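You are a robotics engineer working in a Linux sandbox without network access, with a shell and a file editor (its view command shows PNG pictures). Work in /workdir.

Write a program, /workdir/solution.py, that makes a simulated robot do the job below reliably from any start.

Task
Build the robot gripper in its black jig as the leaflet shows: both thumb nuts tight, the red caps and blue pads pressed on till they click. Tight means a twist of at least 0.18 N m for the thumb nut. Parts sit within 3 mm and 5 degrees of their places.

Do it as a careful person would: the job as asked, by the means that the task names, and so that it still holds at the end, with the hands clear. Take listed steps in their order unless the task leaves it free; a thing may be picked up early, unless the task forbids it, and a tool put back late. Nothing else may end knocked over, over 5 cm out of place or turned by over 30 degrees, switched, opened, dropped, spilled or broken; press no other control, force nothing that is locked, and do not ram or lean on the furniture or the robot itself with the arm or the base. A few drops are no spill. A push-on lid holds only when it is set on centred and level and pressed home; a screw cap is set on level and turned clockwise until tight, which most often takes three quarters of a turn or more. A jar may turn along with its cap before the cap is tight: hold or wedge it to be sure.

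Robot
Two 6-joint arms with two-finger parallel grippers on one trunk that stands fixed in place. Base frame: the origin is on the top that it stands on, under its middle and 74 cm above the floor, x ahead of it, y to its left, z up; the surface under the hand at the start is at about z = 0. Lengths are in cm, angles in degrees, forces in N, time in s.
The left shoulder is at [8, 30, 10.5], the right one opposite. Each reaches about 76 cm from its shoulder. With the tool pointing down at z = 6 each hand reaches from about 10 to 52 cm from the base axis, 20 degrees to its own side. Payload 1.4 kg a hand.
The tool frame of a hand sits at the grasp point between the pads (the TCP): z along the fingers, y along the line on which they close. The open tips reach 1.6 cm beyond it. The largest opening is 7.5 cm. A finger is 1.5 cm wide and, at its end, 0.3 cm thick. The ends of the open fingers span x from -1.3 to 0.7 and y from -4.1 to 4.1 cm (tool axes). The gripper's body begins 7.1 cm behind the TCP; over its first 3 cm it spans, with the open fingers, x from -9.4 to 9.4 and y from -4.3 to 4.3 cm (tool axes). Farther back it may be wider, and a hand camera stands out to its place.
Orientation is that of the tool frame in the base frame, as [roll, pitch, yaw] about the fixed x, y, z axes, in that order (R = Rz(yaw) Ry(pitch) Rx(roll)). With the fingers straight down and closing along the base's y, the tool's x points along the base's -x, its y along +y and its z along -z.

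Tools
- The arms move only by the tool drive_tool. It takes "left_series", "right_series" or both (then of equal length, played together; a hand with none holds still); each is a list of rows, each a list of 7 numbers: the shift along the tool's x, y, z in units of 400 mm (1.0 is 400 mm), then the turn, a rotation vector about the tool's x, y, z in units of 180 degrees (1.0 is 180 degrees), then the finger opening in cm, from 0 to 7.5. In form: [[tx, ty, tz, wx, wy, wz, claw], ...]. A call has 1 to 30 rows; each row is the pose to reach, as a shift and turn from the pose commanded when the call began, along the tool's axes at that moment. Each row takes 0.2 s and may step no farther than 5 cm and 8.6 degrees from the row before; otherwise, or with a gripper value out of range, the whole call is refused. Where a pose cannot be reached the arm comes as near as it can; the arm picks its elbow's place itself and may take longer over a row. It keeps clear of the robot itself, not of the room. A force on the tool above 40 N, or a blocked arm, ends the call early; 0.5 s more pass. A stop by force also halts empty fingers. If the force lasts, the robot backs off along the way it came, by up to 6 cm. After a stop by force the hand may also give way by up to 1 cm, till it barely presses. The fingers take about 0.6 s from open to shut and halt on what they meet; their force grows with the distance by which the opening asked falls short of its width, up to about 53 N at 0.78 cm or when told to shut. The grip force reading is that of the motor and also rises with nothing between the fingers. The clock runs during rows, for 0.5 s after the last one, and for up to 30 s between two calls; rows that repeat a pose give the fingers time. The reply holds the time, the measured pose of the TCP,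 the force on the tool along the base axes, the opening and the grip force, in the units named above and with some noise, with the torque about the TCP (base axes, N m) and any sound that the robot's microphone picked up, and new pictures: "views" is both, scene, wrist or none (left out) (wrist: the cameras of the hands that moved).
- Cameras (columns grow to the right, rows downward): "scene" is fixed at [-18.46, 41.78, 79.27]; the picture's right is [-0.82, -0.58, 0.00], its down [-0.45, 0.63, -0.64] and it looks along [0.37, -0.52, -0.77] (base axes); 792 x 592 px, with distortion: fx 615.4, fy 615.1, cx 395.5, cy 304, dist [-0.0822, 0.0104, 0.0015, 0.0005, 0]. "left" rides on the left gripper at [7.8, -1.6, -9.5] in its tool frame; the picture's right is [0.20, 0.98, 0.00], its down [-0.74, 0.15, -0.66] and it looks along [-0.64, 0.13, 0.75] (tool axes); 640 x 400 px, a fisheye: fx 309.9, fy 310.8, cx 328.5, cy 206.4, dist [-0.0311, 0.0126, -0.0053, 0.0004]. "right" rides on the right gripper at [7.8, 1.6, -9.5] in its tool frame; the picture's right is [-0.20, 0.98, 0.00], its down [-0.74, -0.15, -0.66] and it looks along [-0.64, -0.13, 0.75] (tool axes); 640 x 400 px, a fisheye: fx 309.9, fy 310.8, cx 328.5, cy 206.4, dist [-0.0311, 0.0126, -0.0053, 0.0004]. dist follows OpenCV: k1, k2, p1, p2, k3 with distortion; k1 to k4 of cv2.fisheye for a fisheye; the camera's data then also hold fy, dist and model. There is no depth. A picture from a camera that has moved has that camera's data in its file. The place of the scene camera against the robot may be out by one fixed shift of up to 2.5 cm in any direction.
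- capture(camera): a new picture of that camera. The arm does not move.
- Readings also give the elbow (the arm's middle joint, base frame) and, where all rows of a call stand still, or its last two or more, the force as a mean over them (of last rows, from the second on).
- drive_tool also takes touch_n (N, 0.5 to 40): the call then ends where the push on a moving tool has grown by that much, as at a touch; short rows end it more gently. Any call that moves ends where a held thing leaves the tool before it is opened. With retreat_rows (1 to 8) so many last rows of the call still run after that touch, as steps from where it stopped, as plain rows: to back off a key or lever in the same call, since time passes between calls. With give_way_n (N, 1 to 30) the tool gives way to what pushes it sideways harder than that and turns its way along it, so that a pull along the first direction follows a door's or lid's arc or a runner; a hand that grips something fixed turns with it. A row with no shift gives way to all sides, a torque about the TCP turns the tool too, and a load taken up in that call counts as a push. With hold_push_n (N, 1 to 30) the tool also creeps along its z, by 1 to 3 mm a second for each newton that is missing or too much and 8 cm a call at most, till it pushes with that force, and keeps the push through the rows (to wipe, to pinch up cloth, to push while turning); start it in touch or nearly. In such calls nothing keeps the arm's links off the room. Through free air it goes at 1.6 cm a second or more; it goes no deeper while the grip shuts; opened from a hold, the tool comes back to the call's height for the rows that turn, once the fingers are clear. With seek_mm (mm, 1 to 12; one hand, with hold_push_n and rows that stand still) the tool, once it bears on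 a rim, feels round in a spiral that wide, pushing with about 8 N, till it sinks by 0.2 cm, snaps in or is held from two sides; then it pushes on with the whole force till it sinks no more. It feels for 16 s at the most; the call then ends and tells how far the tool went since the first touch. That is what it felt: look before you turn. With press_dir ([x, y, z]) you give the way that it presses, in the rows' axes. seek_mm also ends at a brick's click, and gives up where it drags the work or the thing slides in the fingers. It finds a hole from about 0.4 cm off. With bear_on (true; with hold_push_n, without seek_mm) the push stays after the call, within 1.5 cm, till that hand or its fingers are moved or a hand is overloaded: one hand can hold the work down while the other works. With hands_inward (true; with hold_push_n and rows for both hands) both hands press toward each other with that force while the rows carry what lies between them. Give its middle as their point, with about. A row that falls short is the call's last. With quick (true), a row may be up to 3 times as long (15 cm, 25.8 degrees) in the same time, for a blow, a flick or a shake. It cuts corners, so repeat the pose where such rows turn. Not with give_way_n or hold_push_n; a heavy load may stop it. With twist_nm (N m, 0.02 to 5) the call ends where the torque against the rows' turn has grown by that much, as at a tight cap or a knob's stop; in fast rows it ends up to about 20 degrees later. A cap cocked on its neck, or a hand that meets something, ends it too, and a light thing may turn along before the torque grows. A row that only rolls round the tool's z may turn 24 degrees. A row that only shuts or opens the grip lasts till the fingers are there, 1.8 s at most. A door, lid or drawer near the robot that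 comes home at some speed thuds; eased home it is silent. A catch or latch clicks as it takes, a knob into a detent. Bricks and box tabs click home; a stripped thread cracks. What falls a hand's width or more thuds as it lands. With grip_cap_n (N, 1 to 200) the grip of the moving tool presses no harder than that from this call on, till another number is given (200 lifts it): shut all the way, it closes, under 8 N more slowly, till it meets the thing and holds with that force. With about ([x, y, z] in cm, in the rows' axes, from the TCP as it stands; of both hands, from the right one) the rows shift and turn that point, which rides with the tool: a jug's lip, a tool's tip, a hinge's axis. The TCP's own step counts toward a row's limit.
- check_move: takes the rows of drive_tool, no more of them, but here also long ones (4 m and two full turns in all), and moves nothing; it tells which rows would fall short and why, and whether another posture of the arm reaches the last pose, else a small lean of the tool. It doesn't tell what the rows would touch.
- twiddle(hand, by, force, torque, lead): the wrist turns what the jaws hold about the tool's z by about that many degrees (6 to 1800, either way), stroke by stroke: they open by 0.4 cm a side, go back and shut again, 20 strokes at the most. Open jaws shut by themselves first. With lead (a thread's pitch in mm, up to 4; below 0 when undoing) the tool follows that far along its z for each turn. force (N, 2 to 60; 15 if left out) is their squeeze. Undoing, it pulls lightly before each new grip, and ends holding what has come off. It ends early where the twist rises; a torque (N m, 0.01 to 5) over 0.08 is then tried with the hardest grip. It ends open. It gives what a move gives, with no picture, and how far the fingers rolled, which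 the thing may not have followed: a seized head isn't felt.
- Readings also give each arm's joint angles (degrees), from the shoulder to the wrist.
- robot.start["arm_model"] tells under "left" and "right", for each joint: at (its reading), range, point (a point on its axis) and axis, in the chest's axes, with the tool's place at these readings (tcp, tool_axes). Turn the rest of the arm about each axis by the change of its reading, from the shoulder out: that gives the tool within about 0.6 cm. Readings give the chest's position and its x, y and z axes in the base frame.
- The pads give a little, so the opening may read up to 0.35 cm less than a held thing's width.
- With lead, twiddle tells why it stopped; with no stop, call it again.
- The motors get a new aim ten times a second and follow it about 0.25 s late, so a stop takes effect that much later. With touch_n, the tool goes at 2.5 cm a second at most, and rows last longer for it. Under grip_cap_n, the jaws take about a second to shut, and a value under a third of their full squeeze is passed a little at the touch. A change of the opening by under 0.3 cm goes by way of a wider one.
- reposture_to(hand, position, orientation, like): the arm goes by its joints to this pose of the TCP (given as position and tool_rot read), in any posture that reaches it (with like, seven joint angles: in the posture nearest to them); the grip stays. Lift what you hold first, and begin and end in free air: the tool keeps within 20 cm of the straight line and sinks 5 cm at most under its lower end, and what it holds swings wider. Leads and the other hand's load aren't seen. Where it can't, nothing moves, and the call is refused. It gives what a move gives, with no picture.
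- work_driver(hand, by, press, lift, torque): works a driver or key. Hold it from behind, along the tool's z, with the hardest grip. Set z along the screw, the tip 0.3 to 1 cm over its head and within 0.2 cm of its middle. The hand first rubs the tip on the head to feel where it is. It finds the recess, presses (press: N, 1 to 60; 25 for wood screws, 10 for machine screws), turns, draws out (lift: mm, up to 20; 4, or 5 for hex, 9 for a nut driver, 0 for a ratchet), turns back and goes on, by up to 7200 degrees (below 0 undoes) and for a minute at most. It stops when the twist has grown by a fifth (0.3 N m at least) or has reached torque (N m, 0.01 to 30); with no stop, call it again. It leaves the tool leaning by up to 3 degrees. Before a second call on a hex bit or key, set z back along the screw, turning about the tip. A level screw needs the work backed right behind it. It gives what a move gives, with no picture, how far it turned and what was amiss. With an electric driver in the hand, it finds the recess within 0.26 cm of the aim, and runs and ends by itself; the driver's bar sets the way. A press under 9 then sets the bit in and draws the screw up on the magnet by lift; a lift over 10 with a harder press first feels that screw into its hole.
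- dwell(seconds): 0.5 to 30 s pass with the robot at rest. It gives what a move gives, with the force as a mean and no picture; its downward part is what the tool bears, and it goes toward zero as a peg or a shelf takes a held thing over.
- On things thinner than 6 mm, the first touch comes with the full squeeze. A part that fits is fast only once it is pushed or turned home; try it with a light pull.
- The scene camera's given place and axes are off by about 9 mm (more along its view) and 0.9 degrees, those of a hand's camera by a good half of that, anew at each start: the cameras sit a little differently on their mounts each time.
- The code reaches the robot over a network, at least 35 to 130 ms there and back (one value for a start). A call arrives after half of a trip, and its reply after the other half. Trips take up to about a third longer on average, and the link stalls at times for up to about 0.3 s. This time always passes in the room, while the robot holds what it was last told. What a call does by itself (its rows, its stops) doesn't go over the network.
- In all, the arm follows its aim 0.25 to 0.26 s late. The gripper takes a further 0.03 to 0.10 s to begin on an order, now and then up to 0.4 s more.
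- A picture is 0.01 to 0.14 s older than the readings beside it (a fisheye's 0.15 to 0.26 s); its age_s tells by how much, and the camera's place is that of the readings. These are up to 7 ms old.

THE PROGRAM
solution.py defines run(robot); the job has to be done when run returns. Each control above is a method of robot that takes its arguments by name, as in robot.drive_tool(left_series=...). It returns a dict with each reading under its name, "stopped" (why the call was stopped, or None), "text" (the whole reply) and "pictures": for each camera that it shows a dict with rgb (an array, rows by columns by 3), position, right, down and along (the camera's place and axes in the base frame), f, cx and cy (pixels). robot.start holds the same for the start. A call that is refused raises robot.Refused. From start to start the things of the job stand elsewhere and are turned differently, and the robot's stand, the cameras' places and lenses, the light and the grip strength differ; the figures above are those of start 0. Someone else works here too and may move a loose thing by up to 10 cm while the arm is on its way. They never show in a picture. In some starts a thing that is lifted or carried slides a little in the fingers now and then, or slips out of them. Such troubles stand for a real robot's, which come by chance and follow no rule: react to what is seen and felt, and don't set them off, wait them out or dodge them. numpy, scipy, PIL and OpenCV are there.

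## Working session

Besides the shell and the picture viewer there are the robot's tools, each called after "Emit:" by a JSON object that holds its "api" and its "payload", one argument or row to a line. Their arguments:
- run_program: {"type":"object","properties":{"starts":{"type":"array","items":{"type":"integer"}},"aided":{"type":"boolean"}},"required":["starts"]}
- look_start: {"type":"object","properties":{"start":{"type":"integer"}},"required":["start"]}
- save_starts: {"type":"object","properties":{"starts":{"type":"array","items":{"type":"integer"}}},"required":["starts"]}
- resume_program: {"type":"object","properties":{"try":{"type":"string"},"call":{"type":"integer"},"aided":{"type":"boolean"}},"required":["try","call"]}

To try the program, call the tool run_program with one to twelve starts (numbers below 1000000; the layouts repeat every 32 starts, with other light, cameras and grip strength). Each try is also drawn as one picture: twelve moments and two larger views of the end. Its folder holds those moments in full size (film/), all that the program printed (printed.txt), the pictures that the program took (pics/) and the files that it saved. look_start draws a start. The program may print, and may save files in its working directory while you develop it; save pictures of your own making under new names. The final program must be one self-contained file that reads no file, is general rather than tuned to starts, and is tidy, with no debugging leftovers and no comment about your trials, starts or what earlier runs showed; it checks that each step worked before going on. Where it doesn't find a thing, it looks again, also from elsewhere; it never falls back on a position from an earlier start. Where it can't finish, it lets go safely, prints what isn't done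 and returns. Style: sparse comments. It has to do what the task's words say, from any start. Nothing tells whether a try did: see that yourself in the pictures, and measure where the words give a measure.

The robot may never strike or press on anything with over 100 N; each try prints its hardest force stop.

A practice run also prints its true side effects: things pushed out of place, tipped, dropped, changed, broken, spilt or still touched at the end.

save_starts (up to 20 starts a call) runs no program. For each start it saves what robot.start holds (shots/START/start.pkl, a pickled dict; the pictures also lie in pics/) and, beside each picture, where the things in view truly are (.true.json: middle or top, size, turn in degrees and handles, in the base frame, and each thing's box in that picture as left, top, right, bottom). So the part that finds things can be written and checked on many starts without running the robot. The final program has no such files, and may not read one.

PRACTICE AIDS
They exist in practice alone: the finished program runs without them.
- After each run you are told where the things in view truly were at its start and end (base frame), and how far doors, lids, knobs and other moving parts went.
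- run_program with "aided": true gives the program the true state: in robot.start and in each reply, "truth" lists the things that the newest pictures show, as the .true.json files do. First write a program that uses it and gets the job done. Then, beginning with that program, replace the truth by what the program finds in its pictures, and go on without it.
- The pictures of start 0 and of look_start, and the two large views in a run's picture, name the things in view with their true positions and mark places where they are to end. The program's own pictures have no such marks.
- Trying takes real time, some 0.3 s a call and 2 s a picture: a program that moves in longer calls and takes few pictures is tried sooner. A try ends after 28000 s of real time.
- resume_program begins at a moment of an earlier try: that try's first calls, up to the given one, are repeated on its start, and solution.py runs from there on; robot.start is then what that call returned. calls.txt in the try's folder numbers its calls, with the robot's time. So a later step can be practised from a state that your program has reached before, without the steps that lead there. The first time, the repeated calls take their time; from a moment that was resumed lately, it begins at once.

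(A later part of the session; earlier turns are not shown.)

```bash
cd /workdir; cat src/j_handle.py
```

```text
# ---------------------------------------------------------------- handling parts

GIVE = 0.09    # how far the arm yields to each newton
PINCH = shift(z=TIP - 0.35)


def nearest_twin(kind, pose, like):
    if GRIPS[kind][0][1] is None:
        return pose @ turn(2, yaw_of(like) - yaw_of(pose))
    return min(twins(kind, pose), key=lambda twin: abs(wrap(yaw_of(twin) - yaw_of(like))))


def lowest_tip(arm):
    return apply(arm.tool, [(x, y * (arm.width / 2 + 0.2), TIP) for x in (-0.6, 0.6) for y in (-1, 1)])[:, 2].min()


class Handler(Scout):
    """Fetches parts, by way of a free spot on the table where no single grasp will do."""

    def stock(self, kind):
        return [t for t in self.bench.loose if t.kind == kind]

    def seatings(self, kind, seat):
        """The arms and grasps with which a part can be left at this seat, the easiest first."""
        fallen = [t for t in self.stock(kind) if t.perched]
        for least in (1.2, 0.5, 0.1):
            found = [(2 * put[0] + grasp.cost, arm, grasp) for grasp, arm in product(grasps(kind), self.arms)
                     if grasp.fits() and (put := to_leave(arm, grasp, seat, fallen, least))]
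            if found:
                return sorted(found, key=lambda way: way[0])
        raise Trouble("the place of the %s is out of reach" % kind)

    def direct_ways(self, things, seatings, gone=None):
        """Ways to carry one of these things straight to its seat: cost, arm, grasp and thing."""
        ways = []
        for cost, arm, grasp in seatings:
            if ways and min(ways)[0] < cost + 1.5:
                break
            for thing in things:
                take = to_take(arm, grasp, thing.pose, [thing, gone])
                if take:
                    extra = arm.resting / 2 + 9 * (thing.quality < 0.5)
                    ways.append((cost + take[0] + extra, len(ways), arm, grasp, thing))
        return sorted(ways)

    def rough_ways(self, things):
        """Ways to get hold of one of these things at all."""
        ways = []
        for least in (0.7, 0.1):
            for grasp in grasps(things[0].kind, True):
                if len(ways) > 12 and min(ways)[0] < grasp.cost + 2.5 or len(ways) > 80:
                    break
                for arm, thing in product(self.arms, things):
                    take = to_take(arm, grasp, thing.pose, [thing], least)
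                    if take:
                        ways.append((take[0] + grasp.cost, len(ways), arm, grasp, thing))
            if ways:
                break
        return sorted(ways)

    def sight(self, view, thing):
        """Finds a thing anew under the hovering hand, and trims the arm to the table there."""
        if thing.kind == "pin":
            return self.sight_pin(view, thing)
        self.bench.last_seen = spot = thing.points.mean(0)
        view.find_parts()
        kinds = ("left finger", "right finger") if "finger" in thing.kind else (thing.kind,)
        seen = likeliest([view.search(kind, spot) for kind in kinds] + [view.fit_loose(thing.kind, thing.pose)])
        around = [self.bench.jig] + [t for t in self.bench.near(spot, 8) if norm(t.centre - thing.centre) > 1.5]
        if thing.perched or thing.shape.radius > 3 and gap_to(around, thing.shape, thing.pose) < 1.5:
            level = seen and not seen.raised
            lifts = [0] if level else (0, 0.6, -0.6) if thing.perched else (0, 0.7, 1.4)
            free = likeliest(view.fit_loose(thing.kind, shift(z=z) @ thing.pose, True) for z in lifts)
            seen = free if free and (not seen or free.quality > seen.quality + (0.08 if level else -0.05)) else seen
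        self.bench.loose[:] = [t for t in self.bench.loose if t is not thing]
        if seen is None or seen.fit.support < 0.6 or seen.quality < 0.42:
            raise Trouble("the %s is not where it was" % thing.kind)
        print(" seen %.2f %.2f" % (seen.quality, seen.fit.support), end="")  #DBG
        view.note(seen, surely=True)
        if seen.kind != thing.kind:
            raise Trouble("that was the other finger")
        if seen.perched: print(" perched", to_vec(seen.pose), end="")  #DBG
        view.arm.trim = np.eye(4) if seen.perched else seen.pose @ inv(view.camera @ seen.fit.pose)
        return seen

    def sight_pin(self, view, pin):
        self.bench.loose[:] = [t for t in self.bench.loose if t.kind != "pin"]
        if not self.stock("rack"):
            raise Trouble("the rack is not where it was")
        rack = self.sight(view, max(self.stock("rack"), key=lambda t: t.quality))
        pin = min(self.stock("pin"), key=lambda t: norm(t.pose[:3, 3] - pin.pose[:3, 3]), default=pin)
        camera = view.arm.trim @ view.camera
        fit = Fit(view.picture, pin.shape, inv(camera) @ pin.pose, sure(0.08, 0.08, 0.03, 1, 1, 0.1),
                  view.blockers()[:1] + [(rack.shape, rack.fit.pose, -0.02)], (5, 3))
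        print(" pin %.2f" % fit.support, end="")  #DBG
        if fit.support > 0.45:
            pin.pose = flat(*apply(camera @ fit.pose, (0, 0, 2.4))[:2], 0, pin.pose[2, 3])
        return pin

    def look_for(self, kind):
        """Searches round the place where a part was last seen, then everywhere."""
        spot, sought = self.bench.last_seen, "rack" if kind == "pin" else kind
        cells = np.vstack([self.table_cells(), [(x, y, 5.5) for x, y in product(range(-9, 10, 3), repeat=2)]])
        self.bench.emptied.clear()
        for rack in self.stock("rack") * (kind == "pin"):
            self.bench.fill_rack(rack)
        for reach in (13, 200):
            near = cells[norm((cells - spot)[:, :2], axis=1) < reach]
            weights = np.ones(len(near))
            for arm in sorted(self.arms, key=lambda a: norm(a.foot - spot) + 15 * a.resting):
                if self.missing([sought]):
                    self.park(arm.other)
                    for view in self.survey(arm, near, weights, [sought]):
                        if self.missing([sought]) and sought != "rack":
                            view.find_perched(sought, near)
            if self.stock(kind):
                return
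        raise Lost("no %s is to be found" % kind)

    def touch_down(self, arm):
        """Feels for the table with the fingertips and trims the arm's height to it."""
        if arm.move(shift(z=0.45 - lowest_tip(arm)) @ arm.tool) and lowest_tip(arm) > 1:
            raise Trouble("the hand cannot get down to the table")
        arm.press(3)
        print(" touch %.2f" % lowest_tip(arm), end="")  #DBG
        if abs(lowest_tip(arm)) > 0.55:
            raise Trouble("a fingertip landed on something")
        arm.trim = shift(z=-lowest_tip(arm)) @ arm.trim
        arm.rise(3 * GIVE + 0.1)

    def pick(self, arm, grasp, thing):
        kind, upright = thing.kind, thing.kind == "pin"
        print("\n%s %s p%d r%d s%d w%.1f" % (kind, arm.name, grasp.pitch, grasp.roll, grasp.skew, grasp.width), thing.centre[:2].round(), end="")  #DBG
        self.park(arm.other)
        aimed = twin_of(to_take(arm, grasp, thing.pose, [thing], 1.2) or to_take(arm, grasp, thing.pose, [thing], 0.05))
        self.bench.failed.append(aimed @ grasp.tool)
        arm.travel(backed(aimed @ grasp.tool, HOVER, upright), grasp.wide, look=True)
        thing = self.sight(View(arm), thing)
        pose = nearest_twin(kind, thing.pose, aimed)
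        tool, hover = pose @ grasp.tool, arm.tool
        self.bench.failed.pop()
        if norm(to_vec(inv(aimed) @ pose) / (1, 1, 1, 8, 8, 8)) > 1.2:
            raise Trouble("the %s lies otherwise than was thought" % kind)
        room = strain(arm, tool, grasp.wide, [thing], 2, upright, 0.05, 0.02)
        self.bench.failed.append(tool)
        if not room:
            raise Trouble("there is no room for the hand")
        try:
            arm.settle(backed(tool, 1.9, upright), 0.12)
            self.take_hold(arm, grasp, thing, tool)
            self.bench.failed.pop()
        finally:
            if not arm.held:
                arm.grip(grasp.wide)
            arm.rise(2.0 if upright or thing.perched else 0.7)
            arm.move(hover)

    def take_hold(self, arm, grasp, thing, tool):
        low = grasp.tips < 1 and not thing.perched
        if low:
            arm.move(backed(tool, 0.45 - grasp.tips, False))
            self.touch_down(arm)
        arm.settle(tool, 0.1, 4)
        if grasp.roll:
            narrow = max(grasp.width + 0.4, (grasp.wide + grasp.width) / 2 - 0.3)
            arm.move(shift(z=(narrow - grasp.wide) / 2 * abs(tool[2, 1])) @ tool, opening=narrow)
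            if low:
                arm.press(2)
                arm.rise(GIVE)
        slip = to_vec(inv(tool) @ arm.tool) * (1, 0, not grasp.roll, 0, 1, 0)
        if grasp.roll or grasp.skew:
            arm.grip(0, grip_cap_n=8)
        arm.grip(0, grip_cap_n=200)
        print(" width %.2f" % arm.width, end="")  #DBG
        if thing.kind == "pin":
            self.bench.emptied.append(thing.pose[:3, 3])
            self.bench.loose[:] = [t for t in self.bench.loose if t is not thing]
        if not -0.4 < arm.width - grasp.width < (1.0 if grasp.skew or grasp.roll else 0.2):
            raise Trouble("the jaws missed the %s" % thing.kind)
        self.bench.loose[:] = [t for t in self.bench.loose if t is not thing]
        arm.held = Thing(thing.kind, inv(grasp.square @ from_vec(slip)))
        arm.held.width = grasp.width

    def feel_held(self, view, margin=0.06):
        """Finds how the held part lies between the jaws; returns the angle by which it has swung there."""
        arm, held = view.arm, view.arm.held
        back, jaws, slack = inv(arm.mount), view.blockers()[:1], carried(PINCH, held.pose)

        def fit(slide, swing, *sigmas):
            start = back @ PINCH @ shift(z=slide) @ turn(1, swing) @ inv(PINCH) @ held.pose
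            prior = np.linalg.inv(slack @ np.diag(np.square(sigmas)) @ slack.T)
            return Fit(view.picture, held.shape, start, prior, jaws, (8, 5, 3, 2), back @ held.pose)

        firm = fit(0, 0, 0.12, 0.04, 0.1, 0.6, 1.0, 0.6)
        slid = max((fit(z, a, 0.2, 0.05, 0.4, 0.8, 12, 0.8) for z in (0, 0.4) for a in (0, -10, 10, -22, 22)),
                   key=lambda f: f.support * f.seen)
        best = slid if slid.support > firm.support + margin and slid.seen > 0.8 * firm.seen else firm
        moved = to_vec(inv(PINCH) @ arm.mount @ best.pose @ inv(held.pose) @ PINCH)
        print(" held %.2f %.2f" % (firm.support, slid.support), moved[[0, 2, 4]], end="")  #DBG
        held.pose = arm.mount @ best.pose
        return moved[4]

    def free_spot(self, arm, grasp, thing, origin, seatings):
        """A pose on the table where this grasp can leave a thing, if possible one from which it gets to its seat."""
        cells, others = self.table_cells(), [t for t in self.bench.loose if t is not thing] + [self.bench.jig]
        others.append(Thing("feet", self.cal.stand, shape=FEET))
        free = np.min([t.distance(cells) for t in others] + [self.bench.distance(cells) - 3], 0)
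        spots = cells[(free > min(thing.shape.radius, 4) + 1) & (cells[:, 1] > -25)]
        awkward = np.maximum(abs(cdist(spots[:, :2], [a.foot[:2] for a in self.arms]) - 30) - 8, 0)
        awkward = awkward[:, arm.index] + awkward[:, [a.index for _, a, _ in seatings[:9]]].min(1)
        order = np.argsort(awkward + 0.3 * norm(spots - origin, axis=1) + self.rng.uniform(0, 6, len(spots)))
        options = []
        for spot in spots[np.r_[np.repeat(order[:40], 4), order[40:160]]]:
            pose = flat(*spot[:2], self.rng.uniform(0, 360)) @ shift(*-thing.shape.centre[:2])
            near = [t for t in others if norm(t.centre - spot) < t.shape.radius + thing.shape.radius + 3]
            put = gap_to(near, thing.shape, pose) > 1.6 and to_leave(arm, grasp, pose, but=[thing])
            if put:
                ways = self.direct_ways([Thing(thing.kind, pose, 1.0)], seatings, thing)
                options.append((put[0] + (ways[0][0] if ways else 99), put[1]))
                if sum(cost < 99 for cost, _ in options) > 5:
                    break
        if not options:
            raise Trouble("no free spot for the %s" % thing.kind)
        return easiest(options)

    def put_down(self, arm, grasp, pose):
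        held = arm.held
        print("\n  put down", pose[:2, 3].round(), end="")  #DBG
        arm.travel(shift(z=HOVER) @ pose @ grasp.square, look=True)
        view = View(arm)
        view.find_parts()
        if gap_to(self.bench.loose, held.shape, pose) < 0.7:
            raise Trouble("the spot for the %s is taken" % held.kind)
        self.feel_held(view)
        tool = pose @ inv(held.pose)
        if any(arm.solve(shift(z=z) @ tool, 1) is None for z in (0, HOVER)):
            tool = pose @ grasp.square
        arm.move(shift(z=1.5) @ tool)
        arm.move(shift(z=0.6) @ tool)
        arm.press(3, 8)
        arm.rise(2 * GIVE)
        self.bench.loose.append(Thing(held.kind, on_table(arm.tool @ held.pose), 0.55))
        self.let_go(arm, max(grasp.free, arm.width + 1))

    def set_aside(self, arm, grasp, seatings):
        """Empties the hand: at a free spot if one can be reached, else gently where it is."""
        for _ in range(4):
            with suppress(Trouble):
                if arm.held:
                    self.put_down(arm, grasp, self.free_spot(arm, grasp, arm.held, arm.tool[:3, 3], seatings)[1])
        if arm.held:
            self.bench.last_seen = arm.tool[:3, 3] * (1, 1, 0)
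            arm.press(3, 30)
            self.let_go(arm, grasp.free)

    def let_go(self, arm, opening):
        arm.held = None
        arm.grip(opening)
        arm.rise(HOVER)

    def relay(self, things, seatings):
        """Moves one of these things to a spot from which it can be carried straight to its seat."""
        plans = []
        for cost, _, arm, grasp, thing in self.rough_ways(things)[:8]:
            with suppress(Trouble):
                onward, pose = self.free_spot(arm, grasp, thing, thing.centre, seatings)
                plans.append((cost + onward / 2, arm, grasp, thing, pose))
                if onward < 99:
                    break
        if not plans:
            self.bench.loose[:] = [t for t in self.bench.loose if t not in things]
            raise Trouble("the %s cannot be reached" % things[0].kind)
        _, arm, grasp, thing, pose = easiest(plans)
        try:
            self.pick(arm, grasp, thing)
            self.put_down(arm, grasp, pose)
        finally:
            self.set_aside(arm, grasp, seatings)

    def way_to(self, kind, seatings):
        """The arm, grasp and thing with which to fill a seat."""
        if not self.stock(kind):
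            self.look_for(kind)
        for _ in range(3):
            ways = self.direct_ways(self.stock(kind), seatings)
            if ways:
                return ways[0][2:]
            self.relay(self.stock(kind), seatings)
        raise Trouble("the %s cannot be brought to its place" % kind)
```

```bash
cd /workdir; cat src/k_build.py src/z_run.py
```

```text
# ---------------------------------------------------------------- the job

# How far above its seat a part first meets what it goes onto.
ENTRY = {"palm": 0.6, "left finger": 0.85, "right finger": 0.85, "pin": 1.0, "link": 2.3, "cover": 1.65,
         "nut": 0.4, "pad": 1.3, "cap": 0.9}
COUNTS = {"palm": 1, "left finger": 1, "right finger": 1, "pin": 4, "link": 4, "cover": 1, "nut": 2, "pad": 2, "cap": 4}
# Pushes tried in turn: force, wiggle, and how high a part may then stand and yet be home.
PUSHES = (4, 0, 0.11), (3, 0.5, 0.13), (12, 0, 0.18), (4, 0.8, 0.22)
START_PUSHES = (4, 0, 0.45), (3, 0.5, 0.45), (9, 0, 0.45), (4, 0.8, 0.45)
SNAP_PUSHES = (12, 0, -9), (6, 0.5, -9), (16, 0, -9), (6, 0.8, -9), (22, 0, 0.1)
ASTRAY = 0.27    # a hand that is pushed this far aside has missed the seat
THREAD = 0.48    # how far a nut goes down as it is turned
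LEAD = 0.1
TIGHT = 0.40     # the twist aimed at; the readings are a tenth or so out


class NutHand:
    """Turns a nut about its stud in strokes, over the span of yaws that the arm has there."""

    WIDE = 3.3

    def __init__(self, arm, nut):
        self.arm, self.nut, self.sunk = arm, nut, 0.0
        out = nut.pose[:2, 3] - arm.foot[:2]
        yaws = deg(np.arctan2(out[1], out[0])) + np.arange(-125, 126, 5)
        runs, count = ndimage.label([bool(strain(arm, self.at(a), self.WIDE, arm.bench.built, 1.5)) for a in yaws])
        span = yaws[runs == 1 + np.argmax(np.bincount(runs)[1:])] if count else [0]
        self.first, self.last = min(span[-1], span[0] + 205), span[0]

    def at(self, yaw, above=0.0):
        x, y, z = self.nut.pose[:3, 3]
        return flat(x, y, yaw, max(z - self.sunk, JIG[2, 3] + 3.25) + above) @ grasps("nut")[0].square

    def sweep(self, end, above=0.0, **how):
        start = self.last - 40 + (yaw_of(self.arm.tool @ DOWN) - self.last + 40) % 360
        way = [self.arm.solve(self.at(a, above), 0.3) for a in np.linspace(start, end, int(abs(end - start) / 4) + 2)[1:]]
        if any(q is None for q in way):
            raise Trouble("the nut is out of reach")
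        return self.arm.play(way, **how)

    def nip_up(self):
        """Turns on in small steps; returns the twist that was last held."""
        arm, twists = self.arm, [0.0, 0.0]
        way = [arm.solve(self.at(a), -9) for a in np.arange(self.first, max(self.last, self.first - 120), -5)]
        for step in np.diff(way, axis=0):
            arm.play([arm.q + step])
            twists.append(arm.reply[arm.name + "_torque"][2])
            if min(twists[-2:]) >= TIGHT:
                break
        print(" nip", np.array(twists[2:]), arm.heard, end="")  #DBG
        return min(twists[-2:])

    def screw_down(self):
        arm, snug, twist, turned = self.arm, False, 0.0, 0.0
        self.sweep(self.first, 1.4)
        while twist < TIGHT and turned < 9 * 360:
            arm.settle(self.at(self.first), 0.1, 3)
            arm.grip(0, grip_cap_n=200 if snug else 28)
            if abs(arm.width - 2.45) > 0.3:
                raise Trouble("the jaws missed the nut")
            turned += self.first - self.last
            self.sunk = LEAD * turned / 400
            if snug:
                twist = self.nip_up()
                snug = twist > TIGHT / 2
            else:
                snug = bool(self.sweep(self.last, twist_nm=0.15)) or arm.reply[arm.name + "_torque"][2] > 0.16
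            print(" %d" % turned, end="")  #DBG
            arm.grip(self.WIDE)
            if twist < TIGHT:
                self.sweep(self.first)
        return twist


class Builder(Handler):
    def part(self, kind, n=0):
        return [t for t in self.bench.built if t.kind == kind][n]

    def post(self, n):
        return self.part(("right finger", "left finger")[n % 2]).pose @ shift(*both(POSTS)[n])

    def seat(self, kind, n):
        """Where the nth part of a kind is set, given how the earlier ones lie."""
        if kind == "palm":
            return JIG @ shift(0, PALM_Y)
        if "finger" in kind:
            return JIG @ shift(*both([KNUCKLE])[kind == "left finger"])
        palm = self.part("palm").pose
        if kind == "pin":
            return palm @ shift(*both(HOLES)[n], 0.35)
        if kind == "link":
            a, b = self.part("pin", n).pose[:2, 3], self.post(n)[:2, 3]
            return flat(*(a + b) / 2, deg(np.arctan2(*(b - a)[::-1])) - 90, palm[2, 3] + 1.4)
        if kind == "cover":
            return palm @ shift(z=2.42)
        if kind == "nut":
            return palm @ shift(*both([STUD])[n], 3.25 + THREAD)
        return self.post(n) @ (shift(0, BLADE_Y, 0.6) if kind == "pad" else shift(z=2.4))

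    def sight_jig(self, view, on_it=()):
        fit = view.learn_jig(on_it)
        view.arm.trim = JIG @ inv(view.camera @ fit.pose) if fit else np.eye(4)
        print(" jig %.2f" % fit.support if fit else " NOJIG", end="")  #DBG

    def push_home(self, arm, tool):
        """Presses the held part onto its seat, wiggling it if it catches; returns whether it went home."""
        kind, arm.heard, aside = arm.held.kind, "", (0, 0)
        for pushes in (START_PUSHES, SNAP_PUSHES) if kind in ("pad", "cap") else (PUSHES,):
            for force, wiggle, leeway in pushes:
                rows = 30 if wiggle else int(6 + 3 * np.clip(arm.tool[2, 3] - tool[2, 3], 0, 3))
                stop = arm.press(force, rows, wiggle, aside)
                print(" %d/%.1f" % (force, wiggle), arm.tool[:3, 3] - tool[:3, 3], arm.heard, end="")  #DBG
                *aside, sunk = tool[:3, 3] - arm.tool[:3, 3]
                clicked = pushes is not PUSHES and "snap" in arm.heard
                astray = norm(aside) > ASTRAY * (1 + (pushes is SNAP_PUSHES))
                home = clicked or not astray and -sunk < leeway * min(1 + ENTRY[kind] / 3, 1.5)
                if home or stop or astray:
                    break
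            if clicked or not home:
                break
        arm.rise(GIVE * (force - 1) * (not stop))
        return home

    def insert(self, arm, grasp, seat):
        """Brings the held part into its seat; returns the tool's pose there."""
        held, entry = arm.held, ENTRY[arm.held.kind]
        hover = entry + 1.1 + held.shape.radius / 5
        aimed = twin_of(to_leave(arm, grasp, seat, (), 0.05))
        arm.travel(shift(z=hover) @ aimed @ inv(held.pose), look=True)
        for attempt in range(4):
            view = View(arm)
            swung = self.feel_held(view, 0.16 if held.kind == "pin" and not attempt else 0.06)
            self.sight_jig(view)
            tool = aimed @ inv(held.pose)
            if not strain(arm, tool, grasp.free, (), hover, True, 0.02):
                raise Trouble("the %s lies askew in the hand" % held.kind)
            if abs(swung) < 5 or attempt > 1:
                arm.creep(shift(z=entry) @ tool)
                if self.push_home(arm, tool):
                    return tool
                arm.rise(hover - (arm.tool[2, 3] - tool[2, 3]))
            arm.move(shift(z=hover) @ tool, look=True)
        self.bench.failed.append(tool)
        raise Trouble("the %s does not go into its place" % held.kind)

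    def inspect(self, view, thing):
        """Notes just how a part lies in or over its seat; returns whether it is home."""
        self.sight_jig(view, [thing])
        camera, blockers = view.arm.trim @ view.camera, view.blockers(self.bench.built, 0.05)
        seen, long = inv(camera) @ thing.pose, thing.shape.radius > 3
        home = Fit(view.picture, thing.shape, seen, sure(0.12, 0.12, 0.03, 0.4, 0.4, 1.6), blockers, (6, 3, 2))
        prior = sure(0.3, 0.3, 0.4, 5, 5, 4) if long else sure(0.08, 0.08, 0.4, 2, 2, 2)
        off = max((Fit(view.picture, thing.shape, seen @ shift(z=z * ENTRY[thing.kind]), prior, blockers, (8, 5, 3, 2))
                   for z in (0.2, 0.5, 1)), key=lambda fit: fit.support)
        good = home.support > max(0.45, off.support - 0.1)
        print(" check %.2f %.2f %.0f" % (home.support, off.support, home.seen), to_vec(inv(seen) @ home.pose)[[0, 1, 5]], "" if good else to_vec(inv(seen) @ off.pose), end="")  #DBG
        pose = camera @ (home if good else off).pose
        thing.pose = flat(*pose[:2, 3], yaw_of(pose), thing.pose[2, 3]) if good else pose
        return good

    def take_back(self, arm, held, tool):
        """Grips a part again that has not gone home, and lifts it off."""
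        arm.settle(shift(z=2) @ tool, 0.12)
        arm.settle(tool, 0.1, 4)
        arm.grip(0)
        if abs(arm.width - held.width) > 0.35:
            self.let_go(arm, held.width + 0.9)
            raise Trouble("the jaws missed the %s" % held.kind)
        arm.held = held
        arm.rise(ENTRY[held.kind] + 1.5)

    def install(self, kind, n):
        seat = self.seat(kind, n)
        seatings = self.seatings(kind, seat)
        arm, grasp, thing = self.way_to(kind, seatings)
        try:
            self.pick(arm, grasp, thing)
            for attempt in range(3):
                tool, held, thing = self.insert(arm, grasp, seat), arm.held, Thing(kind, seat)
                arm.held = None
                arm.grip(grasp.free)
                arm.move(shift(z=HOVER) @ tool, look=True)
                if self.inspect(View(arm), thing) or "snap" in arm.heard or attempt == 2:
                    thing.pose = thing.pose if abs(thing.pose[2, 3] - seat[2, 3]) < 1e-6 else seat
                    return self.bench.built.append(thing)
                pinch = apply(inv(seat) @ tool, PINCH[:3, 3])
                self.take_back(arm, held, shift(*apply(thing.pose, pinch) - apply(seat, pinch)) @ tool)
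        except Trouble:
            self.set_aside(arm, grasp, seatings)
            raise

    def tighten(self, n):
        nut = self.part("nut", n)
        hand = max((NutHand(arm, nut) for arm in self.arms), key=lambda h: min(h.first - h.last, 150) - 40 * h.arm.resting)
        arm = hand.arm
        print("\ntighten", arm.name, hand.first - hand.last, end="")  #DBG
        if hand.first - hand.last < 30:
            raise Trouble("the nut cannot be turned")
        self.park(arm.other)
        arm.travel(hand.at(hand.first - 30, 1.4), hand.WIDE, look=True)
        self.sight_jig(View(arm))
        try:
            twist = hand.screw_down()
        finally:
            arm.grip(hand.WIDE, grip_cap_n=200)
            arm.rise(2.5, look=True)
        view = View(arm)
        self.sight_jig(view)
        seated = shift(z=self.part("palm").pose[2, 3] + 3.25 - nut.pose[2, 3]) @ nut.pose
        seen = inv(arm.trim @ view.camera) @ seated
        prior = sure(0.05, 0.05, 0.4, 0.5, 0.5, 0.1)
        fits = [Fit(view.picture, nut.shape, seen @ shift(z=z), prior, view.blockers(), (5, 3)) for z in (0, THREAD)]
        height = (inv(seen) @ max(fits, key=lambda f: f.support).pose)[2, 3]
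        print(" twist %.2f height %.2f %.2f %.2f" % (twist, height, fits[0].support, fits[1].support), end="")  #DBG
        nut.pose = shift(z=np.clip(height, 0, THREAD)) @ seated
        if twist < TIGHT or height > 0.6 * THREAD:
            raise Trouble("the nut is not down and tight")

    def persist(self, step, *what):
        self.bench.failed.clear()
        patience = 14
        while True:
            try:
                return step(*what)
            except Trouble as trouble:
                print(" TROUBLE", trouble, end="")  #DBG
                patience -= 4 if isinstance(trouble, Lost) else 1
                if patience <= 0:
                    raise

    def build(self, steps):
        """Works through the list of steps, taking each off it once it is done."""
        while steps:
            kind, n = steps[0]
            self.persist(self.tighten, n) if kind == "tight nut" else self.persist(self.install, kind, n)
            steps.pop(0)
            checkpoint(self, kind)  #DBG

    def stand_back(self):
        for arm in self.arms:
            with suppress(Trouble):
                self.park(arm)


def leaflet_steps():
    steps = []
    for kind, count in COUNTS.items():
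        for n in range(count):
            steps += [(kind, n)] + [("tight nut", n)] * (kind == "nut")
    return steps


def run(robot):
    cv2.setNumThreads(1)
    builder, steps = Builder(robot), leaflet_steps()
    try:
        builder.get_ready(["rack"] + [kind for kind, _ in steps if kind in LOOKS])
        builder.build(steps)
    except Trouble as trouble:
        print("Stopped: %s. Not done: %s." % (trouble, ", ".join("%s %d" % (kind, n + 1) for kind, n in steps)))
    builder.stand_back()
```

```bash
cd /workdir; cat runs/026_start289/printed.txt; ls runs/026_start289; ls runs/026_start289/pics | grep png | tr '\n' ' '; cat calls.py; cat mm.py; cat mk.sh mkfinal.sh; cat exp/e10.py; cat resume.txt
```

```text
Stopped: the jaws missed the pin. Not done: pin 3, pin 4, link 1, link 2, link 3, link 4, cover 1, nut 1, tight nut 1, nut 2, tight nut 2, pad 1, pad 2, cap 1, cap 2, cap 3, cap 4.
calls.txt
film
film.png
pics
printed.txt
solution.py
000_left.png 000_right.png 000_scene.png 002_left.png 004_left.png 006_left.png 007_left.png 009_left.png 010_left.png 012_left.png 013_left.png 015_left.png 016_left.png 018_left.png 019_left.png 021_left.png 024_right.png 027_right.png 028_right.png 029_right.png 031_right.png 032_right.png 034_right.png 035_right.png 037_right.png 038_right.png 040_right.png 041_right.png 054_right.png 070_right.png 071_right.png 086_right.png 096_right.png 098_right.png 109_right.png 119_right.png 120_right.png 130_right.png 146_right.png 147_right.png 155_right.png 158_right.png 166_right.png 188_right.png 208_right.png 229_right.png 249_right.png 250_right.png 258_right.png 259_right.png 262_right.png 269_right.png 276_right.png 284_right.png 291_right.png 311_right.png 332_right.png 347_right.png 348_right.png 360_right.png 370_right.png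 381_right.png 389_right.png 400_right.png 408_right.png 417_right.png 428_right.png 437_right.png 445_right.png 456_right.png 464_right.png 474_right.png # calls.py run a b [t]: list calls a..b
from rp import *
r=Run(sys.argv[1]); a,b=int(sys.argv[2]),int(sys.argv[3])
for n,name,kw,rep,t in r.log['calls'][a-1:b]:
    h='left' if 'left_series' in kw else 'right'
    rows=kw.get(h+'_series',[])
    if name!='drive_tool': print(n,name,kw); continue
    print(n,h[0],len(rows),{k:v for k,v in kw.items() if k not in ('left_series','right_series','views','press_dir')},kw['views'][0],'t%.1f'%rep['time'],np.array(rep[h+'_position']),'F',np.array(rep[h+'_contact_force']),'w',rep[h+'_grip_width'],'%.1fs'%t,rep['stopped'] or '')
    if len(sys.argv)>4: print('     ',[l for l in rep['text'].splitlines() if not l.startswith(('left_','right_','chest','time'))])
import sys,cv2,numpy as np
# usage: mm.py out cols scale rot180 files...
out,cols,sc,rot=sys.argv[1],int(sys.argv[2]),float(sys.argv[3]),int(sys.argv[4])
ims=[]
for f in sys.argv[5:]:
    im=cv2.imread(f)
    if rot: im=im[::-1,::-1].copy()
    im=cv2.resize(im,None,fx=sc,fy=sc,interpolation=cv2.INTER_CUBIC if sc>1 else cv2.INTER_AREA)
    cv2.putText(im,f.split('/')[-1][:-4],(5,18),0,0.6,(0,255,255),2)
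    ims.append(im)
H=max(i.shape[0] for i in ims);W=max(i.shape[1] for i in ims)
ims=[cv2.copyMakeBorder(i,0,H-i.shape[0],0,W-i.shape[1],0) for i in ims]
while len(ims)%cols: ims.append(np.zeros_like(ims[0]))
cv2.imwrite(out,np.vstack([np.hstack(ims[i:i+cols]) for i in range(0,len(ims),cols)]))
#!/bin/bash
# mk.sh exp/eN.py : dev build
cat src/[a-y]_*.py > geom.py; cat geom.py devsrc/log.py $1 > solution.py; python -c "import solution"
#!/bin/bash
# the tidy single file
cat src/0_head.txt src/[a-z]_*.py | grep -v '#DBG$' > ${1:-solution.py}; python -c "import ast,sys;ast.parse(open('${1:-solution.py}').read())"
WANTED=["palm","left finger","right finger","rack","cover"]+["link"]*4+["nut","pad"]*2+["cap"]*4
def body(robot):
    s=restore(robot,Builder)
    if s is None:
        s=Builder(robot);s.steps=leaflet_steps();s.get_ready(WANTED);checkpoint(s)
    try: s.build(s.steps)
    except Trouble as t: return "GAVE UP %s %s"%(s.steps[0],t)
    finally: s.stand_back()
    return "DONE"
def run(robot): harness(robot,body)
/workdir/runs/013_start0/ck_308.pkl
```

```bash
cd /workdir; cat src/f_arms.py
```

```text
# ---------------------------------------------------------------- the bench and the arms

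TIP = 1.45     # how far the fingertips reach beyond the TCP
ALOFT = 6.6    # whatever travels stays this high over the table
OPEN = 7.5

# Balls round the arm: link, centre and radius. The first seven lie next to its foot.
LINK_BALLS = np.array([
    (0, 0, 0, -6, 4.2), (0, 1.5, 0, 0, 4.8), *((1, 0, 0, z, 3.8) for z in (6, 11, 16)), (1, 0, 0, 21, 4.8),
    (1, 0, 0, 26.4, 5.3), (2, 4, 0, 5, 5), *((2, x, 0, 6, 3.5) for x in (10, 15, 20)), (2, 24.5, 0, 6, 4.3),
    (3, 4, 0, -6, 4), (4, 0, 0, 0, 4), (6, -4.4, 0, -12, 3.8), (6, 8.5, -1.6, -10.3, 2.3), (6, 3, 0, -12.5, 2.5),
    *((6, x, y, -7.6, 2.2) for x in (-9, -6, -3, -0.8) for y in (-2.4, 2.4))])
JAW_BALLS = np.array([*((x, 1.3, -5.8, 1.5) for x in (-9.3, -6.5, -3.5, -0.6)), (-4.3, 0.8, -4, 1.1),
                      (-2.2, 0.5, -2.2, 1.0), (-0.4, 0.7, -3, 1.2), (-0.4, 0.2, -0.6, 0.9), (0, 0.1, 0.8, 0.65)])
POLE_BALLS = np.array([(0, 0, 2, 5.3), (0, 0, 7, 4.3), *((-z / 3, 0, 7 + z, 3) for z in range(4, 60, 4))])
FEET = Shape(0.6).prism(rounded(2.4, 9.6, 20, 40, 0), -9, 0.6).prism(rounded(2.4, 9.6, -40, -20, 0), -9, 0.6).done()


class Trouble(Exception):
    """A step did not work out; it may be tried again."""


class Lost(Trouble):
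    """A part was looked for everywhere, in vain."""


class Thing:
    perched = False     # whether it lies on other things rather than flat on the table

    def __init__(self, kind, pose, quality=0.0, shape=None):
        self.kind, self.shape, self.pose, self.quality = kind, shape or SHAPES[kind], pose, quality

    @property
    def centre(self):
        return apply(self.pose, self.shape.centre)

    @property
    def points(self):
        return apply(self.pose, self.shape.points)

    def distance(self, points):
        return self.shape.distance(apply(inv(self.pose), points))


class Bench:
    """What stands where, in the jig's frame with z = 0 on the table."""

    FREE = np.array([(-52, -32), (52, 37)])     # where parts are looked for
    BOUNDS = (Shape().prism(rounded(55, 99, -99, 99, 0), -9, 99, drawn=False)
              .prism(rounded(-199, 99, 39, 99, 0), -9, 99, drawn=False)
              .prism(rounded(-199, -50.3, 13.7, 99, 0), -9, 8.2, drawn=False)
              .prism(rounded(-199, -51.3, 16.5, 99, 0), -9, 12, drawn=False).done())

    def __init__(self):
        self.loose, self.built, self.last_seen = [], [], np.zeros(3)
        self.emptied, self.failed = [], []      # slots of the rack; poses of the hand that came to nothing
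        self.jig = Thing("jig", JIG)
        self.leaflet = Thing("leaflet", flat(-1, 17.5), shape=leaflet_shape(29.0))    # kept wide until it has been seen

    def fill_rack(self, rack):
        """Takes a pin to stand in each slot that is not known to be empty."""
        slots = [rack.pose @ shift((k - 1.5) * PITCH, 0, 0.4) for k in range(4)]
        self.loose[:] = [t for t in self.loose if t.kind != "pin"]
        self.loose += [Thing("pin", s, 1.0) for s in slots if all(norm(s[:3, 3] - e) > 0.8 for e in self.emptied)]

    def distance(self, points):
        return np.minimum(self.BOUNDS.distance(points), self.leaflet.distance(points))

    def screens(self, point):
        """What may hide a part that lies by the jig."""
        return [t for t in (self.jig, *self.built) if t.distance([point])[0] < 4]

    def near(self, point, reach, but=()):
        return [t for t in self.loose + self.built if t not in but and norm(t.centre - point) < reach + t.shape.radius]


def gap_to(others, shape, pose):
    """How far a shape at this pose stays from the other things."""
    gaps = [9.0]
    for thing in others:
        between = inv(thing.pose) @ pose
        gaps += [thing.shape.distance(apply(between, shape.p)).min(),
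                 shape.distance(apply(inv(between), thing.shape.p)).min()]
    return min(gaps)


class Arm:
    """Moves one arm by true poses in the jig's frame."""

    def __init__(self, robot, index, cal, bench):
        self.robot, self.index, self.cal, self.bench = robot, index, cal, bench
        self.name, self.chain = ("left", "right")[index], cal.chains[index]
        self.lens = Lens(robot.start["pictures"][self.name])
        self.other = self.held = None   # `held` is a Thing posed in the tool's frame
        self.opening, self.trim, self.lash, self.heard = OPEN, np.eye(4), np.zeros(6), ""
        self.q = self.rest = self.chain.ik(read_pose(robot.start, self.name))
        self.note(robot.start)

    def note(self, reply):
        self.reply, self.reading = reply, read_pose(reply, self.name)
        self.width = reply[self.name + "_grip_width"]
        q = self.chain.ik(self.reading)
        self.lash, self.q = np.clip(self.lash + (q - self.q) / 0.15, -1, 1), q

    @property
    def tool(self):
        return self.trim @ self.cal.tool(self.index, self.q, self.lash)

    @property
    def mount(self):
        return self.cal.mounts[self.index]

    @property
    def foot(self):
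        return apply(self.cal.feet[self.index], self.chain.base)

    @property
    def resting(self):
        return abs(self.q - self.rest).max() < 8

    def solve(self, tool, slack=2.5):
        q = self.cal.joints_for(self.index, inv(self.trim) @ tool, self.lash)
        return q if self.chain.slack(q) >= slack else None

    # -- keeping clear

    def balls(self, q, opening, held=None):
        frames = self.cal.feet[self.index] @ self.chain.frames(q + self.cal.own(self.index)[:6])
        f = frames[LINK_BALLS[:, 0].astype(int)]
        centres = LINK_BALLS[:, 1:4] * (1, 1 - 2 * self.index, 1)
        links = np.c_[np.einsum("nij,nj->ni", f[:, :3, :3], centres) + f[:, :3, 3], LINK_BALLS[:, 4]]
        jaw = JAW_BALLS + (0, opening / 2, 0, 0)
        hand = [jaw, jaw * (1, -1, 1, 1)]
        if held:
            points = apply(held.pose, held.shape.points[::max(1, len(held.shape.points) // 24)])
            points[:, 2] += 0.25 * abs(points[:, 0])    # it may swing in the jaws
            hand.append(np.c_[points, np.full(len(points), 0.1)])
        hand = np.vstack(hand)
        return np.vstack([links, np.c_[apply(frames[-1], hand[:, :3]), hand[:, 3]]])

    def surroundings(self, other_q=None):
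        pole = np.c_[apply(self.cal.stand, POLE_BALLS[:, :3]), POLE_BALLS[:, 3]]
        other = self.other.balls(self.other.q if other_q is None else other_q, self.other.width)
        other[4:7, 3] += 1, 2.5, 3    # the controller gives the elbow a wide berth
        return np.vstack([pole, other])

    def room(self, q, opening, held, around):
        """The arm's least distance from the room and the robot, and the height of its hand."""
        balls = self.balls(q, opening, held)
        own, hand, moving = balls[:7], balls[13:], balls[2:]
        gaps = [(self.bench.distance(moving[:, :3]) - moving[:, 3]).min(),
                (FEET.distance(apply(inv(self.cal.stand), hand[:, :3]) - (0, 0, 4.2)) - hand[:, 3]).min()]
        gaps += [(cdist(a[:, :3], b[:, :3]) - a[:, 3:] - b[:, 3]).min() for a, b in ((moving, around), (hand, own))]
        return min(gaps), (hand[:, 2] - hand[:, 3]).min()

    def sees(self, q, points):
        """How clearly, from 0 to 1, the hand's camera would show points of the table from these joints."""
        tool = self.cal.tool(self.index, q, self.lash)
        camera = tool @ self.mount
        eye, seen = camera[:3, 3], apply(inv(camera), points)
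        ranges = norm(seen, axis=1)
        i = np.flatnonzero(self.lens.shows(self.lens.project(seen), 8) & (ranges < 44) & (eye[2] > 0.4 * ranges))
        blockers = [(jaw_shape(round(self.width, 1)), tool, 0.3), (FEET, self.cal.stand, 0.3)]
        blockers += [(t.shape, t.pose, 0.5) for t in (self.bench.leaflet, self.bench.jig, *self.bench.built)]
        blockers += [(self.held.shape, tool @ self.held.pose, 0.3)] if self.held else []
        for shape, pose, margin in blockers:
            i = i[~shape.hides(apply(inv(pose), eye), apply(inv(pose), points[i]), margin)]
        balls = np.vstack([self.surroundings(), self.balls(q, OPEN)[:7]])
        rays, centres = (points[i] - eye) / ranges[i, None], balls[:, :3] - eye
        ahead = rays @ centres.T
        along = np.clip(ahead, 0, ranges[i, None])
        i = i[((centres ** 2).sum(1) - 2 * along * ahead + along ** 2 > balls[:, 3] ** 2).all(1)]
        return np.isin(np.arange(len(points)), i) * np.clip(45 * eye[2] / ranges ** 2 - 0.2, 0.1, 0.93)

    def aloft(self, tool, opening, held, around, margin=0.8):
        """Joints that put the hand at travelling height over this pose, leaning it if need be."""
        out = tool[:3, 3] - self.foot
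        across = np.array([out[1], -out[0], 0]) / np.hypot(*out[:2])
        for lean in (0, 6, 12, 18, 25, 33):
            T = shift(*tool[:3, 3]) @ from_vec(np.r_[0, 0, 0, lean * across]) @ shift(*-tool[:3, 3]) @ tool
            q = self.solve(T)
            if q is not None:
                q = self.solve(shift(z=max(0, ALOFT + 0.6 - self.room(q, opening, held, around)[1])) @ T)
            if q is not None and self.room(q, opening, held, around)[0] >= margin:
                return q
        return None

    def ease(self, q, opening, around):
        """Small steps of the joints that take the arm away from whatever it is close to."""
        def comfort(q):
            room, height = self.room(q, opening, self.held, around)
            return min(room, 2.5) + min(height, ALOFT) - 9 * (self.chain.slack(q) < 2)
        way = [q]
        while len(way) < 9 and comfort(way[-1]) < 2.2 + ALOFT:
            q = max(way[-1] + 2.5 * np.vstack([np.eye(6), -np.eye(6)]), key=comfort)
            if comfort(q) < comfort(way[-1]) + 0.05:
                break
            way.append(q)
        return way

    def route(self, start, end, opening):
        """Joint waypoints from start to end that keep the arm clear and aloft."""
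        around, rng = self.surroundings(), np.random.default_rng(0)
        (*leave, start), (*arrive, end) = (self.ease(q, opening, around) for q in (start, end))
        ends = np.array([self.room(q, opening, self.held, around) for q in (start, end)])
        least = np.minimum(ends.min(0) - 0.2, (2.0, ALOFT))

        def clear(a, b):
            steps = rng.permutation(np.linspace(0, 1, int(abs(b - a) @ (1, 1, 1, 0.6, 0.5, 0.3) / 4) + 3)[1:])
            return all((self.room(a + t * (b - a), opening, self.held, around) >= least).all() for t in steps)

        if clear(start, end):
            return [*leave, start, end, *arrive[::-1]]
        for attempt in range(240):
            t = np.sort(rng.uniform(0, 1, (2, 6)), 0)[:1 + attempt % 2]
            scatter = rng.normal(size=6) * (3, 6, 6, 6, 2, 4) * (1 + attempt / 30)
            scatter[1] -= min(4 + attempt / 3, 30)
            vias = np.clip(start + t * (end - start) + scatter, self.chain.low + (3, 3, 30, 3, 3, 3), self.chain.high - 3)
            way = [start, *vias, end]
            if all(clear(a, b) for a, b in zip(way, way[1:])):
                return [*leave, *way, *arrive[::-1]]
        raise Trouble("no clear way for the %s arm" % self.name)

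    # -- moving

    def drive(self, poses, opening=None, look=False, **how):
        """Plays poses, given as the readings would have them; returns why it stopped early, if it did."""
        self.opening = self.opening if opening is None else float(np.clip(opening, 0, OPEN))
        poses, origin = list(poses) + [poses[-1]] * 2 * look, self.reading
        while poses:
            part, poses = poses[:30], poses[30:]
            rows = [[*map(float, to_vec(inv(origin) @ T) / (40, 40, 40, 180, 180, 180)), self.opening] for T in part]
            views = "wrist" if look and not poses else "none"
            try:
                reply = self.robot.drive_tool(**{self.name + "_series": rows}, views=views, **how)
            except self.robot.Refused as refusal:
                raise Trouble(str(refusal))
            self.note(reply)
            self.other.note(reply)
            self.heard += "".join(line for line in reply["text"].splitlines() if line.startswith("heard"))
            origin, stop = part[-1], reply["stopped"] or "out of reach" * ("out of reach" in reply["text"])
            if stop: print("\n   [stop %s]" % stop[:110], end="")  #DBG
            if self.held and self.width < self.held.width - 0.45:
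                row = np.argmin([norm(to_vec(inv(T) @ self.reading)) for T in part])
                earlier = self.cal.tool(self.index, self.chain.ik(part[max(row - 4, 0)]), self.lash)
                kind, self.held, self.bench.last_seen = self.held.kind, None, earlier[:3, 3] * (1, 1, 0)
                print("\n   [LOST", self.bench.last_seen, self.tool[2, 3], self.width, self.heard, end="]")  #DBG
                raise Trouble("the %s slipped out of the hand" % kind)
            if stop:
                return stop
        return None

    def play(self, way, speed=4.0, **how):
        """Goes through joint waypoints at `speed` cm a row, easing in and out."""
        dense = [self.q]
        for q in way:
            dense += list(np.linspace(dense[-1], q, int(abs(q - dense[-1]).max() / 3) + 2)[1:])
        poses = [self.chain.fk(q) for q in dense]
        steps = np.array([to_vec(inv(a) @ b) for a, b in zip(poses, poses[1:])])
        clock = np.r_[0, np.cumsum(np.maximum(norm(steps[:, :3], axis=1) / speed, norm(steps[:, 3:], axis=1) / 7.2) + 1e-9)]
        rows = int(np.ceil(clock[-1])) + (clock[-1] > 1.5)
        pace = np.ones(rows)
        pace[[0, -1]] = 0.5 if rows > 2 else 1
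        ticks = np.cumsum(pace) / pace.sum() * clock[-1]
        path = np.array([np.interp(ticks, clock, column) for column in np.transpose(dense)]).T
        stop = self.drive([self.chain.fk(q) for q in path], **how)
        for q in [] if stop else dense:
            self.lash = np.where(abs(path[-1] - q) > 0.8, np.sign(path[-1] - q), self.lash)
        return stop

    def line(self, start, end):
        step = to_vec(inv(start) @ end)
        way = [self.solve(start @ from_vec(t * step), 0.5) for t in np.linspace(0, 1, int(norm(step[:3])) + 2)[1:]]
        if any(q is None for q in way):
            raise Trouble("out of the %s arm's reach" % self.name)
        return way

    def move(self, tool, speed=1.5, **how):
        return self.play(self.line(self.tool, tool), speed, **how)

    def settle(self, tool, within=0.05, tries=6):
        """Nudges the soft arm until it stands at this pose; height matters least."""
        for _ in range(tries):
            now = self.tool
            off, askew = now[:3, 3] - tool[:3, 3], norm(to_vec(inv(tool) @ now)[3:])
            if norm(off[:2]) < within and abs(off[2]) < 0.15 and askew < 10 * within:
                return True
            self.move(tool)
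        return False

    def creep(self, tool, heights=(1.0, 0.7, 0.45, 0.25, 0.1)):
        """Comes down to just over this pose in steps, so that the joints' friction keeps to one side."""
        for attempt in range(3):
            for height in heights:
                off = self.tool[:2, 3] - tool[:2, 3]
                self.move(shift(*off * (norm(off) < 0.04), height) @ tool)
            print(" creep", self.tool[:3, 3] - tool[:3, 3], end="")  #DBG
            if norm(self.tool[:2, 3] - tool[:2, 3]) < 0.07 + 0.02 * attempt:
                return

    def press(self, force, rows=5, wiggle=0.0, aside=(0, 0)):
        """Sinks straight down until it bears on something with this force, circling if asked to."""
        t = np.linspace(0, 1, rows)
        circling = wiggle * np.interp(t, (0, 0.1, 0.8, 0.95), (0, 0.6, 1, 0)) * heading(3 * 360 * t)
        return self.drive([shift(*xy + aside) @ self.reading for xy in circling.T], hold_push_n=force,
                          press_dir=[*map(float, -self.tool[2, :3])])

    def rise(self, height, **how):
        return self.drive([shift(z=height * t) @ self.reading for t in np.linspace(0, 1, int(abs(height)) + 2)[1:]], **how)

    def grip(self, opening, **how):
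        return self.drive([self.reading] * 2, opening, **how)

    def travel(self, tool, opening=None, look=False):
        """Rises, goes round whatever is in the way and comes down to this pose."""
        self.trim = np.eye(4)
        width = self.width if self.held or opening is None else max(self.width, opening)
        around, last = self.surroundings(), self.solve(tool, 0.5)
        margin = min(self.room(self.q, width, self.held, around)[0] - 0.5, 0)
        up, over = self.aloft(self.tool, width, self.held, around, margin), self.aloft(tool, width, self.held, around, 0)
        if last is None:
            raise Trouble("out of the %s arm's reach" % self.name)
        up, over = self.q if up is None else up, last if over is None else over
        stop = self.play([*self.route(up, over, width), last], opening=opening, look=look)
        if stop:
            raise Trouble(stop)
```

```bash
cd /workdir; P=runs/026_start289/pics; python mm.py v/a.png 3 1 0 $P/120_right.png $P/130_right.png $P/146_right.png $P/147_right.png $P/155_right.png $P/158_right.png $P/166_right.png $P/188_right.png $P/208_right.png $P/229_right.png $P/249_right.png $P/250_right.png; python mm.py v/b.png 3 1 0 $P/258_right.png $P/259_right.png $P/262_right.png $P/269_right.png $P/276_right.png $P/284_right.png $P/291_right.png $P/311_right.png $P/332_right.png $P/347_right.png $P/348_right.png $P/360_right.png; sed -n 120,260p runs/026_start289/calls.txt | cut -c1-200
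```

```text
120 237.3 s drive_tool
121 240.6 s drive_tool
122 242.8 s drive_tool
123 243.8 s drive_tool
124 244.6 s drive_tool
125 245.8 s drive_tool
126 247.0 s drive_tool
127 248.2 s drive_tool
128 251.0 s drive_tool
129 252.0 s drive_tool
130 253.2 s drive_tool
131 256.8 s drive_tool
132 258.6 s drive_tool
133 259.6 s drive_tool
134 260.4 s drive_tool
135 261.5 s drive_tool
136 262.7 s drive_tool
137 263.9 s drive_tool
138 267.0 s drive_tool
139 268.0 s drive_tool
140 268.8 s drive_tool
141 269.8 s drive_tool
142 270.7 s drive_tool
143 271.9 s drive_tool
144 272.7 s drive_tool
145 273.5 s drive_tool
146 274.3 s drive_tool
147 275.1 s drive_tool
148 275.9 s drive_tool
149 276.7 s drive_tool
150 277.4 s drive_tool
151 278.2 s drive_tool
152 279.0 s drive_tool
153 279.8 s drive_tool
154 282.4 s drive_tool
155 289.0 s drive_tool
156 290.0 s drive_tool
157 291.0 s drive_tool
158 292.8 s drive_tool
159 294.0 s drive_tool
160 294.8 s drive_tool
161 295.5 s drive_tool
162 296.3 s drive_tool
163 297.1 s drive_tool
164 297.9 s drive_tool
165 298.7 s drive_tool
166 299.5 s drive_tool
167 300.3 s drive_tool
168 301.1 s drive_tool
169 301.9 s drive_tool
170 302.7 s drive_tool
171 303.5 s drive_tool
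172 304.2 s drive_tool
173 305.1 s drive_tool
174 307.7 s drive_tool
175 308.6 s drive_tool
176 309.3 s drive_tool
177 311.1 s drive_tool
178 312.1 s drive_tool
179 312.9 s drive_tool
180 313.7 s drive_tool
181 314.5 s drive_tool
182 315.3 s drive_tool
183 316.1 s drive_tool
184 316.9 s drive_tool
185 317.7 s drive_tool
186 318.5 s drive_tool
187 319.3 s drive_tool
188 320.1 s drive_tool
189 320.9 s drive_tool
190 321.6 s drive_tool
191 322.4 s drive_tool
192 323.2 s drive_tool
193 325.8 s drive_tool
194 332.4 s drive_tool
195 333.2 s drive_tool
196 334.2 s drive_tool
197 336.0 s drive_tool
198 337.2 s drive_tool
199 337.9 s drive_tool
200 338.8 s drive_tool
201 339.5 s drive_tool
202 340.3 s drive_tool
203 341.2 s drive_tool
204 342.0 s drive_tool
205 342.8 s drive_tool
206 343.6 s drive_tool
207 344.4 s drive_tool
208 345.2 s drive_tool
209 346.0 s drive_tool
210 346.8 s drive_tool
211 347.6 s drive_tool
212 348.3 s drive_tool
213 351.1 s drive_tool
214 351.9 s drive_tool
215 352.7 s drive_tool
216 353.9 s drive_tool
217 360.2 s drive_tool
218 362.3 s drive_tool
219 363.1 s drive_tool
220 365.3 s drive_tool
221 366.1 s drive_tool
222 367.2 s drive_tool
223 368.6 s drive_tool
224 370.5 s drive_tool
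225 374.6 s drive_tool
226 382.1 s drive_tool
227 382.9 s drive_tool
228 385.5 s drive_tool
229 386.5 s drive_tool
230 387.7 s drive_tool
231 388.9 s drive_tool
232 390.0 s drive_tool
233 391.2 s drive_tool
234 393.6 s drive_tool
235 395.6 s drive_tool
236 396.6 s drive_tool
237 397.8 s drive_tool
238 399.0 s drive_tool
239 400.2 s drive_tool
240 401.4 s drive_tool
241 403.5 s drive_tool
242 405.4 s drive_tool
243 406.4 s drive_tool
244 407.6 s drive_tool
245 408.8 s drive_tool
246 410.0 s drive_tool
247 411.2 s drive_tool
248 413.0 s drive_tool
249 414.9 s drive_tool
250 415.7 s drive_tool
251 416.7 s drive_tool
252 417.9 s drive_tool
253 419.1 s drive_tool
254 420.3 s drive_tool
255 426.1 s drive_tool
256 427.1 s drive_tool
257 427.9 s drive_tool
258 428.9 s drive_tool
259 430.0 s drive_tool
260 431.2 s drive_tool
```

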